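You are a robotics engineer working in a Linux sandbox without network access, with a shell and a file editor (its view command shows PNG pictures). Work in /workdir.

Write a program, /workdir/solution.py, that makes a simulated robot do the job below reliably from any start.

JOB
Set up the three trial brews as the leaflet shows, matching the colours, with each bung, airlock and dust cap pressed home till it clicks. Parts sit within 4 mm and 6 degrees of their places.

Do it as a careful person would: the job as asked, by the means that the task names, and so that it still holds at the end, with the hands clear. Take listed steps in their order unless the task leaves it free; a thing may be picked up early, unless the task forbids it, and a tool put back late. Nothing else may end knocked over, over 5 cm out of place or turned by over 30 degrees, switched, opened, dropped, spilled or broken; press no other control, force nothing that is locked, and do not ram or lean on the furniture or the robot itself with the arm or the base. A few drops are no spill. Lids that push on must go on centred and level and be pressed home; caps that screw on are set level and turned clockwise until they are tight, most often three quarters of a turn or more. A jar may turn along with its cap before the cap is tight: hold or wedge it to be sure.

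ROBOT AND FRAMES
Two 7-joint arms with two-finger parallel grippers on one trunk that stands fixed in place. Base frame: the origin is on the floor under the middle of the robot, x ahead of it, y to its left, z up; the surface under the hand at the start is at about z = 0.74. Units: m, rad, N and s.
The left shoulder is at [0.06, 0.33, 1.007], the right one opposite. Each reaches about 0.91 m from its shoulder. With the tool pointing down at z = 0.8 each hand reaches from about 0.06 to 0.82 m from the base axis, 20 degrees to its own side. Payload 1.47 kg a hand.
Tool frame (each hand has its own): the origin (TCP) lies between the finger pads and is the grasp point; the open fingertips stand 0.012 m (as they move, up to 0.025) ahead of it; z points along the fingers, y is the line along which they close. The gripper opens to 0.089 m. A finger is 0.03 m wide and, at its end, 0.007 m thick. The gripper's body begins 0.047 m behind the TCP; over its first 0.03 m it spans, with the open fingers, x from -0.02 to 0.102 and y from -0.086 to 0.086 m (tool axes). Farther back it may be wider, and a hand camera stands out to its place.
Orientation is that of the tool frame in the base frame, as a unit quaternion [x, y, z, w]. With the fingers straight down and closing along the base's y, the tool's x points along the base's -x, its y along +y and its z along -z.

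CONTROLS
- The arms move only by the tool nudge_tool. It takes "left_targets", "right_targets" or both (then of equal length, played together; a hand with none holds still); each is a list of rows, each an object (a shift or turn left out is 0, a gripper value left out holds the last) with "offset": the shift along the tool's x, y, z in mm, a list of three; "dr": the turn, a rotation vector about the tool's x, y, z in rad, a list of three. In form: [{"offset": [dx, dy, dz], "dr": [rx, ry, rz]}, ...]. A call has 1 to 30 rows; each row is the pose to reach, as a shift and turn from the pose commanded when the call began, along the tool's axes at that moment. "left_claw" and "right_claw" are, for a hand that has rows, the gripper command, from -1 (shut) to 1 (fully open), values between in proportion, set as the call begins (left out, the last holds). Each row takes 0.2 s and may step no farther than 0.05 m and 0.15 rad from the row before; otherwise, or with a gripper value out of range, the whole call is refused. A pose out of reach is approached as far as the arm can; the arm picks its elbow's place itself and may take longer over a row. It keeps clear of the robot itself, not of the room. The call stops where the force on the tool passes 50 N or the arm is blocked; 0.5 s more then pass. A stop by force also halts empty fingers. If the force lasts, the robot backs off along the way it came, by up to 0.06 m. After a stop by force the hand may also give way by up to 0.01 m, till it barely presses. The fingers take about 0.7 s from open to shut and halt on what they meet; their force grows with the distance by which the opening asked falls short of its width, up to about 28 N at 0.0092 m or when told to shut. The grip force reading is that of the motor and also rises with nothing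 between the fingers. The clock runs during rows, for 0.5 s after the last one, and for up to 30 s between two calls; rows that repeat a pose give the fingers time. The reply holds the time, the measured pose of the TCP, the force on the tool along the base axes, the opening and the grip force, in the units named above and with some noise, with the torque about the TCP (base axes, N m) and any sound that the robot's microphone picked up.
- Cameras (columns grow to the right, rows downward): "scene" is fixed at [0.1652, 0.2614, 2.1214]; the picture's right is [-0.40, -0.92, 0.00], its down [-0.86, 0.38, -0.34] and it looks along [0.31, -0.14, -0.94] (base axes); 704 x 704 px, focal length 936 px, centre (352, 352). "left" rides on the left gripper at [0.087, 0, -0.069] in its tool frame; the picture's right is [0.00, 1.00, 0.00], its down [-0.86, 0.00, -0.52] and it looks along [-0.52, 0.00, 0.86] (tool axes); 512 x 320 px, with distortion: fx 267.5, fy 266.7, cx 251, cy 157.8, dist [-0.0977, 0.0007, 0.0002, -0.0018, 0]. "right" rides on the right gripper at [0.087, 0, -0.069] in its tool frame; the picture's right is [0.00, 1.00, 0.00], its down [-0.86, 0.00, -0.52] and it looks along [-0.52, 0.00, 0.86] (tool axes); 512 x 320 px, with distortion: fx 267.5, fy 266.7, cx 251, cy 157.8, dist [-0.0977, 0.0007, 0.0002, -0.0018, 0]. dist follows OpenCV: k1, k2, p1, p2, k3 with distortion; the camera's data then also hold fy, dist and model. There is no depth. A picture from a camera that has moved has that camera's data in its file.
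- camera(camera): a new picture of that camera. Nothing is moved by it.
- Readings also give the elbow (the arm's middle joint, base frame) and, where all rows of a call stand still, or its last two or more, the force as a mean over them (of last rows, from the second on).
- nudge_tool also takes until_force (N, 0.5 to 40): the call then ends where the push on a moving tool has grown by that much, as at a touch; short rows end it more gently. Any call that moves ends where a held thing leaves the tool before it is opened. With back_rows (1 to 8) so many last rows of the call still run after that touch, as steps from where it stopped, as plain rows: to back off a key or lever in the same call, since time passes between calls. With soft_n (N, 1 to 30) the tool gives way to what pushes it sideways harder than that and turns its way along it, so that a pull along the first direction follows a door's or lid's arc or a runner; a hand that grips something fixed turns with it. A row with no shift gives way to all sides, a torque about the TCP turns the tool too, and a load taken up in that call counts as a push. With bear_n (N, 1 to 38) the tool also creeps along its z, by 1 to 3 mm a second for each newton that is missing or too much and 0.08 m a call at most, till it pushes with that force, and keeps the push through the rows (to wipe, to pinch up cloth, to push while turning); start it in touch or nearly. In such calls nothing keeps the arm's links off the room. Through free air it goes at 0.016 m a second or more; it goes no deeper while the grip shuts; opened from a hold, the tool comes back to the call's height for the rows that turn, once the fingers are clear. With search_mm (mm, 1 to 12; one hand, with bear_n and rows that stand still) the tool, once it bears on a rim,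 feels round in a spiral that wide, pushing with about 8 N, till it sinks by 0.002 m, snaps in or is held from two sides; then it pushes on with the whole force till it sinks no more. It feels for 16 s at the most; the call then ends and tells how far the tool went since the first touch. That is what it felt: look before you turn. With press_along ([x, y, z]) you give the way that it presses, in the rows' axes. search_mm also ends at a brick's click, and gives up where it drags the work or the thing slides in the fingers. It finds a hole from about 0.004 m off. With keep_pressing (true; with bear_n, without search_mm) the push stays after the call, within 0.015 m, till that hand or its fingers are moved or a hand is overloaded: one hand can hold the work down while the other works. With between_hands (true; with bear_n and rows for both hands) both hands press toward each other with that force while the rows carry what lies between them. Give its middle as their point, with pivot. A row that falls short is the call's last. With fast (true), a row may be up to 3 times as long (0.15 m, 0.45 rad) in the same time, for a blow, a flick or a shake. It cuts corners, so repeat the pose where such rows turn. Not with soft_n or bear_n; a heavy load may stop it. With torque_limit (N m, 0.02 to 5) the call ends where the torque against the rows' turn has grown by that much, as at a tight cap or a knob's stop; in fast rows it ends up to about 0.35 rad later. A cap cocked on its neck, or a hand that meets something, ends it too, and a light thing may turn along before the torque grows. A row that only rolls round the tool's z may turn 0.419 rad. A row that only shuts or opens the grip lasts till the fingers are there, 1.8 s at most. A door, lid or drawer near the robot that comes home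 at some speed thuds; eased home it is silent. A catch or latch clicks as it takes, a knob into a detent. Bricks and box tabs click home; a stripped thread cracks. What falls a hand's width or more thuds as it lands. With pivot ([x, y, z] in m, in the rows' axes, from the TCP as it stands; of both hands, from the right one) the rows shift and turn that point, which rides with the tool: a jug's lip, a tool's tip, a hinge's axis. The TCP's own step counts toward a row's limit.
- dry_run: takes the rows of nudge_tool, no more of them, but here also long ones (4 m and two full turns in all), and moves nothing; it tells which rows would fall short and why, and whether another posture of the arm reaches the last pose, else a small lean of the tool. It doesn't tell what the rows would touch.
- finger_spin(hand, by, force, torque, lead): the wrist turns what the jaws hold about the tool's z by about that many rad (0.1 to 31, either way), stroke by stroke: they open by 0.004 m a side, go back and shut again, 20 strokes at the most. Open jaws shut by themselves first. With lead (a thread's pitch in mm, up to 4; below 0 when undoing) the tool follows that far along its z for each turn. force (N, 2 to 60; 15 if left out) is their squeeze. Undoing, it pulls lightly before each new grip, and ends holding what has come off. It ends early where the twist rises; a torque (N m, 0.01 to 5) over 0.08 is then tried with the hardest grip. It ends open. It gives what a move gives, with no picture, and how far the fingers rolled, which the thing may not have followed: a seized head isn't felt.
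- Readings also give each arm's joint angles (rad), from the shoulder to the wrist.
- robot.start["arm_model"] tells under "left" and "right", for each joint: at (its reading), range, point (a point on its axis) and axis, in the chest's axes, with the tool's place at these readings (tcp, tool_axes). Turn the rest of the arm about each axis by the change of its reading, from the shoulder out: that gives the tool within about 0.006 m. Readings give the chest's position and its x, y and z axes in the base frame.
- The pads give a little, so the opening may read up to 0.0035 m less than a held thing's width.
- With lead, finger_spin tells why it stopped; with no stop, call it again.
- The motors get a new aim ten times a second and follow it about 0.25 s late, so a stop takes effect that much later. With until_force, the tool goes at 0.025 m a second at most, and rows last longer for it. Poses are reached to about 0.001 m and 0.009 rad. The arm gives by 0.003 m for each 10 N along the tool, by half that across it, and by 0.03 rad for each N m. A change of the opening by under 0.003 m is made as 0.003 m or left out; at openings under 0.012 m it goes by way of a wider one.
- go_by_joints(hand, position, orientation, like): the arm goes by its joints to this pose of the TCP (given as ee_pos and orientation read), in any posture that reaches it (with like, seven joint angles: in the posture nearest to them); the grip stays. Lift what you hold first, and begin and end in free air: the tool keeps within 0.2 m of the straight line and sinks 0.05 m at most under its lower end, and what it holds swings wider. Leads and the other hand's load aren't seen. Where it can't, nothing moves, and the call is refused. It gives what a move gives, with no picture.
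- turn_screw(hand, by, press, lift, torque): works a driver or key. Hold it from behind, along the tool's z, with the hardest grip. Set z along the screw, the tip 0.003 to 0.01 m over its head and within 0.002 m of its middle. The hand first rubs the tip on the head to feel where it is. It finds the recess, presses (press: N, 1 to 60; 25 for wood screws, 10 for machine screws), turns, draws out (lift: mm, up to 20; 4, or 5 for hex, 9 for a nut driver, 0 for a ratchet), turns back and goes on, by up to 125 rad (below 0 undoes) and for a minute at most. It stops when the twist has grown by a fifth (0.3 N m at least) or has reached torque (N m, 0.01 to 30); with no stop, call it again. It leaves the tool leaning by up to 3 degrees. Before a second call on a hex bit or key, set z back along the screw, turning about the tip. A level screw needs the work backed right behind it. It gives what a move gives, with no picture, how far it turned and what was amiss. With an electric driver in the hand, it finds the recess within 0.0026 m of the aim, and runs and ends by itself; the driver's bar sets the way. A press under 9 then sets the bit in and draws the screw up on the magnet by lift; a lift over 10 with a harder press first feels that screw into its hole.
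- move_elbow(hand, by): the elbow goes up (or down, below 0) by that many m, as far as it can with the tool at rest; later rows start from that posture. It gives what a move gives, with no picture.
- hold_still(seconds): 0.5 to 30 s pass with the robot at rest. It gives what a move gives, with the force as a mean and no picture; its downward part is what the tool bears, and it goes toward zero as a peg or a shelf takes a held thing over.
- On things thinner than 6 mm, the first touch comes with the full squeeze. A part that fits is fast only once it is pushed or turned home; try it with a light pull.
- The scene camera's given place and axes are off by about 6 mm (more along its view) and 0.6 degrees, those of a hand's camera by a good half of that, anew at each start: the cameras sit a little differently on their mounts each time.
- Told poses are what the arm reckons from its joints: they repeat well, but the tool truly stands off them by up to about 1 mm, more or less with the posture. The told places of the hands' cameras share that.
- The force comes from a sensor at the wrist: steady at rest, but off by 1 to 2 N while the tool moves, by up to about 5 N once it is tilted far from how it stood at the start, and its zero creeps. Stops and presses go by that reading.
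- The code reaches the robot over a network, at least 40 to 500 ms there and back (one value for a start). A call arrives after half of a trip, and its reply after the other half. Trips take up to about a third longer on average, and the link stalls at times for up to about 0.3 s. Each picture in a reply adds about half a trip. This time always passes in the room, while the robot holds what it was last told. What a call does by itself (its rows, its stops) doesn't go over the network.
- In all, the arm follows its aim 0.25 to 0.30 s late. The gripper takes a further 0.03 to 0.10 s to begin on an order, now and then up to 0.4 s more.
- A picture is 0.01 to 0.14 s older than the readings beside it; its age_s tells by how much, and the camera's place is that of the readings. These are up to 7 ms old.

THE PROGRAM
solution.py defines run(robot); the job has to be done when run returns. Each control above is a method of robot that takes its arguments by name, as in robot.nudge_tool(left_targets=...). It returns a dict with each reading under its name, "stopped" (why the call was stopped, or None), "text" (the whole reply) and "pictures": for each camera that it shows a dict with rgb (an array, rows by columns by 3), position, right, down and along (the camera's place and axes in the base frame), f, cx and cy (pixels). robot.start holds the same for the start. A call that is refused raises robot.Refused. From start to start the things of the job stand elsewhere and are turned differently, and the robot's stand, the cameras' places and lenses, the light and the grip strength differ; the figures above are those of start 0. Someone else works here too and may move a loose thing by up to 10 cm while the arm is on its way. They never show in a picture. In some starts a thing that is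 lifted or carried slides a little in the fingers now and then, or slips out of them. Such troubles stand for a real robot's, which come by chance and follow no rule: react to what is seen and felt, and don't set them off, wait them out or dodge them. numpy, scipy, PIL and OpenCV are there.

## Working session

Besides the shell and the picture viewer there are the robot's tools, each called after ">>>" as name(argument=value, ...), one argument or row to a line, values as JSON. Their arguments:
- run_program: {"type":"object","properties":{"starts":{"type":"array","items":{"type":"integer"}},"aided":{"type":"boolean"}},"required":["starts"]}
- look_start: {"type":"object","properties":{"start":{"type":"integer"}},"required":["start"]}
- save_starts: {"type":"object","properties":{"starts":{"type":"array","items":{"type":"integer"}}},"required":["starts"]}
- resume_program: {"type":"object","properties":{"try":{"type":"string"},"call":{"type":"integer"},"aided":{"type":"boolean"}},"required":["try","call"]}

Start 0 reads:
clock: 0.0
left_ee_pos: [0.4362, 0.1536, 1.04]
left_orientation: [0.001, 1.0, 0.0, -0.001]
left_force: [0.0, 0.0, 0.0]
left_ft_torque: [0.0, 0.0, 0.0]
left_finger_gap: 0.0888
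left_grip_force: 0.1
left_joint angles: [0.7, -0.222, -0.236, 2.058, -0.052, 1.3, -2.658]
left_elbow: [0.0571, 0.349, 1.304]
right_ee_pos: [0.3547, -0.166, 1.0941]
right_orientation: [0.0, 1.0, 0.0, 0.001]
right_force: [0.0, 0.0, 0.0]
right_ft_torque: [0.0, 0.0, 0.0]
right_finger_gap: 0.0888
right_grip_force: 0.0
right_joint angles: [1.107, -0.538, -0.436, 2.119, -0.218, 1.518, -2.403]
right_elbow: [0.0311, -0.437, 1.2829]
chest position: [-0.0001, -0.0002, 1.0069]
chest axes: [[1.0, 0.0, 0.0], [0.0, 1.0, 0.0], [0.0, 0.0, 1.0]]
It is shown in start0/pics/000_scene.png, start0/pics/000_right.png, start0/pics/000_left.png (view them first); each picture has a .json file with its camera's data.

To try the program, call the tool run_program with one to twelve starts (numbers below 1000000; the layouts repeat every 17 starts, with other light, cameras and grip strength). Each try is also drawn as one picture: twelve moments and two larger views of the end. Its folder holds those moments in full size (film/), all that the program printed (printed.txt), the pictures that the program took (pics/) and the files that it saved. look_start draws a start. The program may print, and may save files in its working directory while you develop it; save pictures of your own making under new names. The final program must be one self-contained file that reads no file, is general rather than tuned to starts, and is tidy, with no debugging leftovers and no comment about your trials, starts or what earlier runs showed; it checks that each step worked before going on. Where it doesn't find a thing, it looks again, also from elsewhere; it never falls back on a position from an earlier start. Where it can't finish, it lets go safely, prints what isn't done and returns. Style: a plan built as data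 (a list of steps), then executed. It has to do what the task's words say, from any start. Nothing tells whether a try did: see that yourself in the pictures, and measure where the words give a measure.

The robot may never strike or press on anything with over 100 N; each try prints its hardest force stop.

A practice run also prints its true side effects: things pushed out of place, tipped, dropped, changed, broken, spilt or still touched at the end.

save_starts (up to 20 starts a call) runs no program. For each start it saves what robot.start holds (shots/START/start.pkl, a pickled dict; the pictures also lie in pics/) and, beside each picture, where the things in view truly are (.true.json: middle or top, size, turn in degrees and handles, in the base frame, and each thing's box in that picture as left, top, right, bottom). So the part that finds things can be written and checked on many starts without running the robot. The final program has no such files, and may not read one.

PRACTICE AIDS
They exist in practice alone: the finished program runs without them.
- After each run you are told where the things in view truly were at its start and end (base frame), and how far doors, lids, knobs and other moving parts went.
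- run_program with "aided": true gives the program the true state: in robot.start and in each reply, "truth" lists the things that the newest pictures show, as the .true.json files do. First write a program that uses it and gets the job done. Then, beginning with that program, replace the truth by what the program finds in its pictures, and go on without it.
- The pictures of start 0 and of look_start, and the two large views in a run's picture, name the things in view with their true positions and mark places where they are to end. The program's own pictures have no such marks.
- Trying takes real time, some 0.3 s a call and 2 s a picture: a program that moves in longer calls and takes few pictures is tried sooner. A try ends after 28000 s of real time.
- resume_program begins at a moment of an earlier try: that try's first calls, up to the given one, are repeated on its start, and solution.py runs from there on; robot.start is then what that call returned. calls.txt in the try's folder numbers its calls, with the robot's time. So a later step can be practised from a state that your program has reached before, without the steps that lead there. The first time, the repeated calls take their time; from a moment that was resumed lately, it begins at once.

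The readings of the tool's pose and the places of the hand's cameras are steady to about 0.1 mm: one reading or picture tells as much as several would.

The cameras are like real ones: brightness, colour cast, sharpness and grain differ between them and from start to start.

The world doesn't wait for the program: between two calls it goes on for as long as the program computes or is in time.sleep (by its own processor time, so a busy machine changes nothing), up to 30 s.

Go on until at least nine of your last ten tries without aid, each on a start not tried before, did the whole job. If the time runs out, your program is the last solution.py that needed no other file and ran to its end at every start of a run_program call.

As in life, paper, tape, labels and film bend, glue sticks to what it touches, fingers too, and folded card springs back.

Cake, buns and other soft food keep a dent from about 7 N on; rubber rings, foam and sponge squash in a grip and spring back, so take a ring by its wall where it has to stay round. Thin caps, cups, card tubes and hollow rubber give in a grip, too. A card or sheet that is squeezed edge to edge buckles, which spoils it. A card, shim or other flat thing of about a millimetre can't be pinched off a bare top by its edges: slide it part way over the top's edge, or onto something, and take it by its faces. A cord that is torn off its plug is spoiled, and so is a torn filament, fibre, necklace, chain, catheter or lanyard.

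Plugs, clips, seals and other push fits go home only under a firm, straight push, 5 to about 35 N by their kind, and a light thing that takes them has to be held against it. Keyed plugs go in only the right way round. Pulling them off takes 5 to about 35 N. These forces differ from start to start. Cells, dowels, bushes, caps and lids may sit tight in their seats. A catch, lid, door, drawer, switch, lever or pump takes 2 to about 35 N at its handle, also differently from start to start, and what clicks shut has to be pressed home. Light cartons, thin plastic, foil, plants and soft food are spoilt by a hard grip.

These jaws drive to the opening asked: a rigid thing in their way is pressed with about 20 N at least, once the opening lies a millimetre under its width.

```bash
cd /workdir; ls -laR . | head -50; cat start0/pics/*.json
```

```text
.:
total 16
drwxr-xr-x  4 agent agent 4096 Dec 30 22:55 .
drwxr-xr-x 22 root  root  4096 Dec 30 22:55 ..
drwxr-xr-x  2 agent agent 4096 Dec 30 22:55 pics
drwxr-xr-x  3 agent agent 4096 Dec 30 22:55 start0

./pics:
total 8
drwxr-xr-x 2 agent agent 4096 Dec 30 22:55 .
drwxr-xr-x 4 agent agent 4096 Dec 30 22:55 ..

./start0:
total 12
drwxr-xr-x 3 agent agent 4096 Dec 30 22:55 .
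drwxr-xr-x 4 agent agent 4096 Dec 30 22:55 ..
drwxr-xr-x 2 agent agent 4096 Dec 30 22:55 pics

./start0/pics:
total 1212
drwxr-xr-x 2 agent agent   4096 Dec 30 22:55 .
drwxr-xr-x 3 agent agent   4096 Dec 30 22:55 ..
-rw-r--r-- 1 agent agent    275 Jan  1  1970 000_left.json
-rw-r--r-- 1 agent agent 255700 Jan  1  1970 000_left.png
-rw-r--r-- 1 agent agent    272 Jan  1  1970 000_right.json
-rw-r--r-- 1 agent agent 198924 Jan  1  1970 000_right.png
-rw-r--r-- 1 agent agent    198 Jan  1  1970 000_scene.json
-rw-r--r-- 1 agent agent 761034 Jan  1  1970 000_scene.png
{"position": [0.3498, 0.1532, 1.1084], "right": [0.0016, 1.0, 0.0005], "down": [0.8562, -0.0016, 0.5166], "along": [0.5166, -0.0004, -0.8562], "f": 267.5, "cx": 251.0, "cy": 157.8, "fy": 266.7, "dist": [-0.0977, 0.0007, 0.0002, -0.0018, 0], "model": "radial", "age_s": 0.035}{"position": [0.2671, -0.1658, 1.164], "right": [0.0007, 1.0, 0.0007], "down": [0.855, -0.0009, 0.5185], "along": [0.5185, 0.0002, -0.855], "f": 267.5, "cx": 251.0, "cy": 157.8, "fy": 266.7, "dist": [-0.0977, 0.0007, 0.0002, -0.0018, 0], "model": "radial", "age_s": 0.024}{"position": [0.1652, 0.2614, 2.1214], "right": [-0.4016, -0.9158, 0.0], "down": [-0.8601, 0.3772, -0.3434], "along": [0.3145, -0.1379, -0.9392], "f": 935.7, "cx": 352.0, "cy": 352.0, "age_s": 0.04}
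```

View /workdir/start0/pics/000_scene.png

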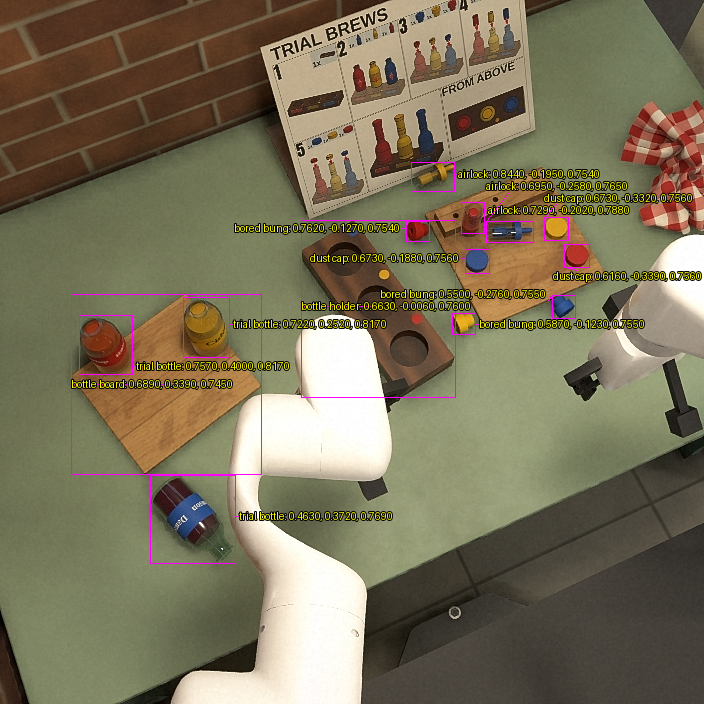

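View /workdir/start0/pics/000_right.png

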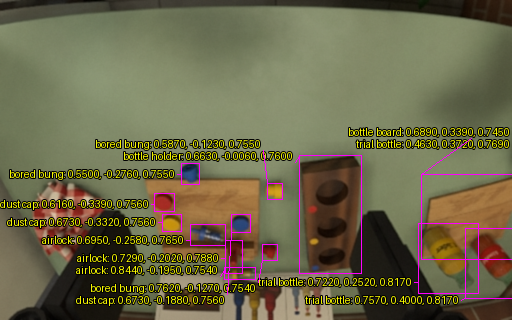

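View /workdir/start0/pics/000_left.png

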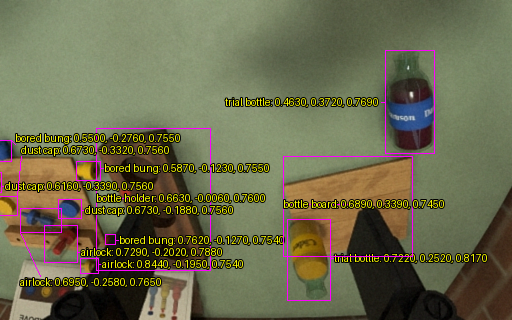

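>>> save_starts(
  starts=[0,1,2,3,4,5,6,7,8,9,10,11,12,13,14,15,16],
)

```text
shots/0: start.pkl, pics/000_scene.true.json, pics/000_right.true.json, pics/000_left.true.json
shots/1: start.pkl, pics/000_scene.true.json, pics/000_right.true.json, pics/000_left.true.json
shots/2: start.pkl, pics/000_scene.true.json, pics/000_right.true.json, pics/000_left.true.json
shots/3: start.pkl, pics/000_scene.true.json, pics/000_right.true.json, pics/000_left.true.json
shots/4: start.pkl, pics/000_scene.true.json, pics/000_right.true.json, pics/000_left.true.json
shots/5: start.pkl, pics/000_scene.true.json, pics/000_right.true.json, pics/000_left.true.json
shots/6: start.pkl, pics/000_scene.true.json, pics/000_right.true.json, pics/000_left.true.json
shots/7: start.pkl, pics/000_scene.true.json, pics/000_right.true.json, pics/000_left.true.json
shots/8: start.pkl, pics/000_scene.true.json, pics/000_right.true.json, pics/000_left.true.json
shots/9: start.pkl, pics/000_scene.true.json, pics/000_right.true.json, pics/000_left.true.json
shots/10: start.pkl, pics/000_scene.true.json, pics/000_right.true.json, pics/000_left.true.json
shots/11: start.pkl, pics/000_scene.true.json, pics/000_right.true.json, pics/000_left.true.json
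shots/12: start.pkl, pics/000_scene.true.json, pics/000_right.true.json, pics/000_left.true.json
shots/13: start.pkl, pics/000_scene.true.json, pics/000_right.true.json, pics/000_left.true.json
shots/14: start.pkl, pics/000_scene.true.json, pics/000_right.true.json, pics/000_left.true.json
shots/15: start.pkl, pics/000_scene.true.json, pics/000_right.true.json, pics/000_left.true.json
shots/16: start.pkl, pics/000_scene.true.json, pics/000_right.true.json, pics/000_left.true.json
```

```bash
cd /workdir; nproc; free -g; python3 -c "import sys,cv2,scipy,numpy;print(sys.version,cv2.__version__,scipy.__version__,numpy.__version__)"; pip list 2>/dev/null | head -60
```

```text
2
               total        used        free      shared  buff/cache   available
Mem:               3           0           3           0           0           3
Swap:              0           0           0
3.13.15 (main, Aug  5 2026, 12:25:43) [GCC 15.3.0] 4.12.0 1.16.1 2.3.5
```

```bash
cd /workdir; ls -R shots/0; cat shots/0/pics/000_scene.true.json; python3 -c "
import pickle
s=pickle.load(open('shots/0/start.pkl','rb'))
for k,v in s.items():
    if k=='pictures':
        for kk,vv in v.items(): print(kk,{a:(b.shape if hasattr(b,'shape') and a=='rgb' else b) for a,b in vv.items()})
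    else: print(k,':',v)
"; python3 -c "help('modules')" 2>/dev/null | tail -80; which gcc g++ cc
```

```text
shots/0:
pics
start.pkl

shots/0/pics:
000_left.json
000_left.png
000_left.true.json
000_right.json
000_right.png
000_right.true.json
000_scene.json
000_scene.png
000_scene.true.json
{"time_s": 0.0, "things": [{"name": "bottle holder", "centre": [0.663, -0.006, 0.76], "size": [0.28, 0.1, 0.04], "yaw": 9.0, "tilt": 0, "foot_top_z": [0.74, 0.78], "box": [301, 220, 455, 397]}, {"name": "trial bottle", "centre": [0.757, 0.4, 0.817], "size": [0.058, 0.058, 0.135], "yaw": -141.0, "tilt": 0, "foot_top_z": [0.75, 0.885], "box": [79, 315, 132, 374]}, {"name": "trial bottle", "centre": [0.722, 0.252, 0.817], "size": [0.058, 0.058, 0.135], "yaw": 59.0, "tilt": 0, "foot_top_z": [0.75, 0.885], "box": [183, 297, 229, 357]}, {"name": "trial bottle", "centre": [0.463, 0.372, 0.769], "size": [0.058, 0.058, 0.135], "yaw": 110.0, "tilt": 90, "foot_top_z": [0.73, 0.808], "box": [150, 475, 235, 563]}, {"name": "bored bung", "centre": [0.762, -0.127, 0.754], "size": [0.031, 0.029, 0.028], "yaw": -54.0, "tilt": 67, "foot_top_z": [0.73, 0.777], "box": [406, 221, 429, 241]}, {"name": "airlock", "centre": [0.729, -0.202, 0.788], "size": [0.03, 0.03, 0.072], "yaw": 81.0, "tilt": 1, "foot_top_z": [0.752, 0.824], "box": [461, 202, 484, 233]}, {"name": "dust cap", "centre": [0.616, -0.339, 0.756], "size": [0.036, 0.036, 0.013], "yaw": 104.0, "tilt": 0, "foot_top_z": [0.75, 0.763], "box": [564, 244, 589, 267]}, {"name": "bored bung", "centre": [0.587, -0.123, 0.755], "size": [0.031, 0.029, 0.028], "yaw": 179.0, "tilt": 90, "foot_top_z": [0.735, 0.774], "box": [452, 313, 475, 334]}, {"name": "airlock", "centre": [0.844, -0.195, 0.754], "size": [0.03, 0.03, 0.072], "yaw": -177.0, "tilt": 90, "foot_top_z":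 [0.736, 0.773], "box": [411, 162, 454, 191]}, {"name": "dust cap", "centre": [0.673, -0.332, 0.756], "size": [0.036, 0.036, 0.013], "yaw": -90.0, "tilt": 0, "foot_top_z": [0.75, 0.763], "box": [544, 217, 568, 240]}, {"name": "bored bung", "centre": [0.55, -0.276, 0.755], "size": [0.031, 0.029, 0.028], "yaw": -81.0, "tilt": 90, "foot_top_z": [0.735, 0.774], "box": [552, 295, 575, 318]}, {"name": "airlock", "centre": [0.695, -0.258, 0.765], "size": [0.03, 0.03, 0.072], "yaw": -138.0, "tilt": 90, "foot_top_z": [0.75, 0.78], "box": [486, 221, 533, 242]}, {"name": "dust cap", "centre": [0.673, -0.188, 0.756], "size": [0.036, 0.036, 0.013], "yaw": -90.0, "tilt": 0, "foot_top_z": [0.75, 0.763], "box": [465, 249, 489, 273]}, {"name": "bottle board", "centre": [0.689, 0.339, 0.745], "size": [0.22, 0.2, 0.01], "yaw": -75.0, "tilt": 0, "foot_top_z": [0.74, 0.75], "box": [71, 294, 261, 474]}]}stopped : None
text : clock: 0.0
left_ee_pos: [0.4362, 0.1536, 1.04]
left_orientation: [0.001, 1.0, 0.0, -0.001]
left_force: [0.0, 0.0, 0.0]
left_ft_torque: [0.0, 0.0, 0.0]
left_finger_gap: 0.0888
left_grip_force: 0.1
left_joint angles: [0.7, -0.222, -0.236, 2.058, -0.052, 1.3, -2.658]
left_elbow: [0.0571, 0.349, 1.304]
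right_ee_pos: [0.3547, -0.166, 1.0941]
right_orientation: [0.0, 1.0, 0.0, 0.001]
right_force: [0.0, 0.0, 0.0]
right_ft_torque: [0.0, 0.0, 0.0]
right_finger_gap: 0.0888
right_grip_force: 0.0
right_joint angles: [1.107, -0.538, -0.436, 2.119, -0.218, 1.518, -2.403]
right_elbow: [0.0311, -0.437, 1.2829]
chest position: [-0.0001, -0.0002, 1.0069]
chest axes: [[1.0, 0.0, 0.0], [0.0, 1.0, 0.0], [0.0, 0.0, 1.0]]
clock : 0.0
left_ee_pos : [0.4362, 0.1536, 1.04]
left_orientation : [0.001, 1.0, 0.0, -0.001]
left_force : [0.0, 0.0, 0.0]
left_ft_torque : [0.0, 0.0, 0.0]
left_finger_gap : 0.0888
left_grip_force : 0.1
left_joint angles : [0.7, -0.222, -0.236, 2.058, -0.052, 1.3, -2.658]
left_elbow : [0.0571, 0.349, 1.304]
right_ee_pos : [0.3547, -0.166, 1.0941]
right_orientation : [0.0, 1.0, 0.0, 0.001]
right_force : [0.0, 0.0, 0.0]
right_ft_torque : [0.0, 0.0, 0.0]
right_finger_gap : 0.0888
right_grip_force : 0.0
right_joint angles : [1.107, -0.538, -0.436, 2.119, -0.218, 1.518, -2.403]
right_elbow : [0.0311, -0.437, 1.2829]
chest position : [-0.0001, -0.0002, 1.0069]
chest axes : [[1.0, 0.0, 0.0], [0.0, 1.0, 0.0], [0.0, 0.0, 1.0]]
scene {'position': array([0.1652, 0.2614, 2.1214]), 'right': array([-0.4016, -0.9158,  0.    ]), 'down': array([-0.8601,  0.3772, -0.3434]), 'along': array([ 0.3145, -0.1379, -0.9392]), 'f': 935.7, 'cx': 352.0, 'cy': 352.0, 'age_s': 0.04, 'rgb': (704, 704, 3)}
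right {'position': array([ 0.2671, -0.1658,  1.164 ]), 'right': array([7.e-04, 1.e+00, 7.e-04]), 'down': array([ 0.855 , -0.0009,  0.5185]), 'along': array([ 5.185e-01,  2.000e-04, -8.550e-01]), 'f': 267.5, 'cx': 251.0, 'cy': 157.8, 'fy': 266.7, 'dist': array([-0.0977,  0.0007,  0.0002, -0.0018,  0.    ]), 'model': 'radial', 'age_s': 0.024, 'rgb': (320, 512, 3)}
left {'position': array([0.3498, 0.1532, 1.1084]), 'right': array([1.6e-03, 1.0e+00, 5.0e-04]), 'down': array([ 0.8562, -0.0016,  0.5166]), 'along': array([ 5.166e-01, -4.000e-04, -8.562e-01]), 'f': 267.5, 'cx': 251.0, 'cy': 157.8, 'fy': 266.7, 'dist': array([-0.0977,  0.0007,  0.0002, -0.0018,  0.    ]), 'model': 'radial', 'age_s': 0.035, 'rgb': (320, 512, 3)}
arm_model : {'left': {'at': [0.69953, -0.22166, -0.2351, 2.05827, -0.05236, 1.30027, -2.65866], 'range': [[-3.05433, 3.05433], [-2.02458, 2.05949], [-3.05433, 3.05433], [-0.05236, 3.15905], [-3.05433, 3.05433], [-1.65806, 3.10669], [-3.05433, 3.05433]], 'point': [[0.06, 0.33, 0.0], [0.06, 0.33, 0.0], [0.0107, 0.3715, 0.2858], [0.0567, 0.3488, 0.2971], [0.369, 0.1891, 0.2798], [0.369, 0.1891, 0.2798], [0.4362, 0.1537, 0.1828]], 'axis': [[0.0, 0.0, -1.0], [0.6438, 0.7652, 0.0], [0.1682, -0.1415, -0.9755], [0.4523, 0.8904, -0.0512], [-0.8526, 0.4485, 0.268], [0.4654, 0.8851, -0.0008], [0.0012, 0.0003, 1.0]], 'slides': [False, False, False, False, False, False, False], 'tcp': [0.436, 0.1537, 0.033], 'tool_axes': [[-1.0, 0.0012, 0.0012], [0.0012, 1.0, -0.0003], [-0.0012, -0.0003, -1.0]]}, 'right': {'at': [1.10602, -0.53704, -0.43546, 2.11918, -0.21852, 1.51809, -2.40402], 'range': [[-3.05433, 3.05433], [-2.02458, 2.05949], [-3.05433, 3.05433], [-0.05236, 3.15905], [-3.05433, 3.05433], [-1.65806, 3.10669], [-3.05433, 3.05433]], 'point': [[0.06, -0.33, 0.0], [0.06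, -0.33, 0.0], [-0.0072, -0.464, 0.2518], [0.031, -0.4374, 0.2761], [0.2983, -0.2172, 0.3338], [0.2983, -0.2172, 0.3338], [0.3547, -0.1661, 0.2369]], 'axis': [[0.0, 0.0, 1.0], [-0.894, 0.4482, 0.0], [-0.2293, -0.4573, 0.8592], [-0.6481, 0.7304, 0.2158], [0.7393, 0.6714, -0.0521], [-0.6723, 0.7403, -0.0008], [0.0009, -0.0002, -1.0]], 'slides': [False, False, False, False, False, False, False], 'tcp': [0.3548, -0.1661, 0.0871], 'tool_axes': [[-1.0, 0.0002, -0.0009], [0.0002, 1.0, -0.0002], [0.0009, -0.0002, -1.0]]}}
__future__          _string             fileinput           resource
__hello__           _strptime           fnmatch             rlcompleter
__phello__          _struct             fractions           robot_link
_abc                _suggestions        fsspec              runpy
_aix_support        _symtable           ftplib              sched
_android_support    _sysconfig          functools           scipy
_apple_support      _sysconfigdata__linux_x86_64-linux-gnu gc                  secrets
_ast                _testbuffer         genericpath         select
_asyncio            _testcapi           getopt              selectors
_bisect             _testclinic         getpass             shelve
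_blake2             _testclinic_limited gettext             shlex
_bz2                _testexternalinspection glfw                shutil
_codecs             _testimportmultiple glob                signal
_codecs_cn          _testinternalcapi   graphlib            site
_codecs_hk          _testlimitedcapi    grp                 smtplib
_codecs_iso2022     _testmultiphase     gzip                socket
_codecs_jp          _testsinglephase    hashlib             socketserver
_codecs_kr          _thread             heapq               sqlite3
_codecs_tw          _threading_local    hmac                sre_compile
_collections        _tokenize           html                sre_constants
_collections_abc    _tracemalloc        http                sre_parse
_colorize           _typing             idlelib             ssl
_compat_pickle      _uuid               imaplib             stat
_compression        _warnings           importlib           statistics
_contextvars        _weakref            importlib_resources string
_csv                _weakrefset         inspect             stringprep
_ctypes             _xxtestfuzz         io                  struct
_ctypes_test        _zoneinfo           ipaddress           subprocess
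_curses             abc                 itertools           symtable
_curses_panel       absl                json                sys
_datetime           antigravity         keyword             sysconfig
_dbm                argparse            linecache           syslog
_decimal            array               locale              tabnanny
_elementtree        ast                 logging             tarfile
_functools          asyncio             lzma                tempfile
_gdbm               atexit              mailbox             termios
_hashlib            base64              marshal             test
_heapq              bdb                 math                textwrap
_imp                binascii            mimetypes           this
_interpchannels     bisect              mmap                threading
_interpqueues       builtins            modulefinder        time
_interpreters       bz2                 mujoco              timeit
_io                 cProfile            multiprocessing     tkinter
_ios_support        calendar            netrc               token
_json               cmath               ntpath              tokenize
_locale             cmd                 nturl2path          tomllib
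_lsprof             code                numbers             trace
_lzma               codecs              numpy               traceback
_markupbase         codeop              opcode              tracemalloc
_md5                collections         operator            tty
_multibytecodec     colorsys            optparse            turtle
_multiprocessing    compileall          os                  turtledemo
_opcode             concurrent          pathlib             types
_opcode_metadata    configparser        pdb                 typing
_operator           contextlib          pickle              typing_extensions
_osx_support        contextvars         pickletools         unicodedata
_pickle             copy                pkgutil             unittest
_posixshmem         copyreg             platform            urllib
_posixsubprocess    csv                 plistlib            uuid
_py_abc             ctypes              poplib              venv
_pydatetime         curses              posix               warnings
_pydecimal          cv2                 posixpath           wave
_pyio               dataclasses         pprint              weakref
_pylong             datetime            profile             webbrowser
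_pyrepl             dbm                 pstats              wsgiref
_queue              decimal             pty                 xml
_random             difflib             pwd                 xmlrpc
_sha1               dis                 py_compile          xxlimited
_sha2               doctest             pyclbr              xxlimited_35
_sha3               email               pydoc               xxsubtype
_signal             encodings           pydoc_data          zipapp
_sitebuiltins       ensurepip           pyexpat             zipfile
_socket             enum                queue               zipimport
_sqlite3            errno               quopri              zipp
_sre                etils               random              zlib
_ssl                faulthandler        re                  zoneinfo

Enter any module name to get more help.  Or, type "modules spam" to search
for modules whose name or summary contain the string "spam".
which: no gcc in (/usr/local/sbin:/usr/local/bin:/usr/sbin:/usr/bin:/sbin:/bin)
which: no g++ in (/usr/local/sbin:/usr/local/bin:/usr/sbin:/usr/bin:/sbin:/bin)
which: no cc in (/usr/local/sbin:/usr/local/bin:/usr/sbin:/usr/bin:/sbin:/bin)
```

View /workdir/shots/0/pics/000_scene.png

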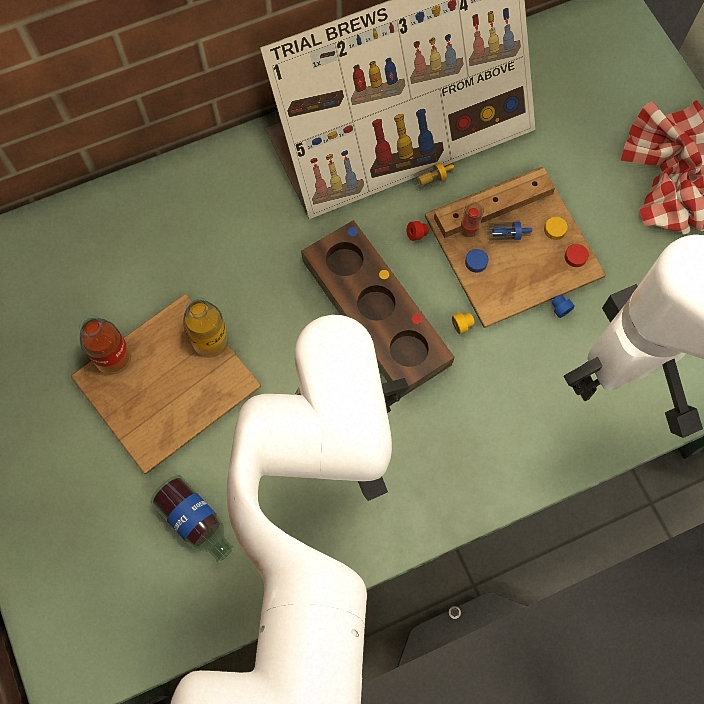

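```bash
cd /workdir; mkdir -p v; python3 -c "
import cv2,numpy as np
im=cv2.imread('shots/0/pics/000_scene.png')
cv2.imwrite('v/a.png',cv2.resize(im[0:340,250:620],None,fx=3.5,fy=3.5,interpolation=cv2.INTER_CUBIC))
for k in range(4):
    ims=[cv2.imread(f'shots/{1+k*4+i}/pics/000_scene.png') for i in range(4)]
    cv2.imwrite(f'v/m{k}.png',np.vstack([np.hstack(ims[:2]),np.hstack(ims[2:])]))
"
```

```text
(no output)
```

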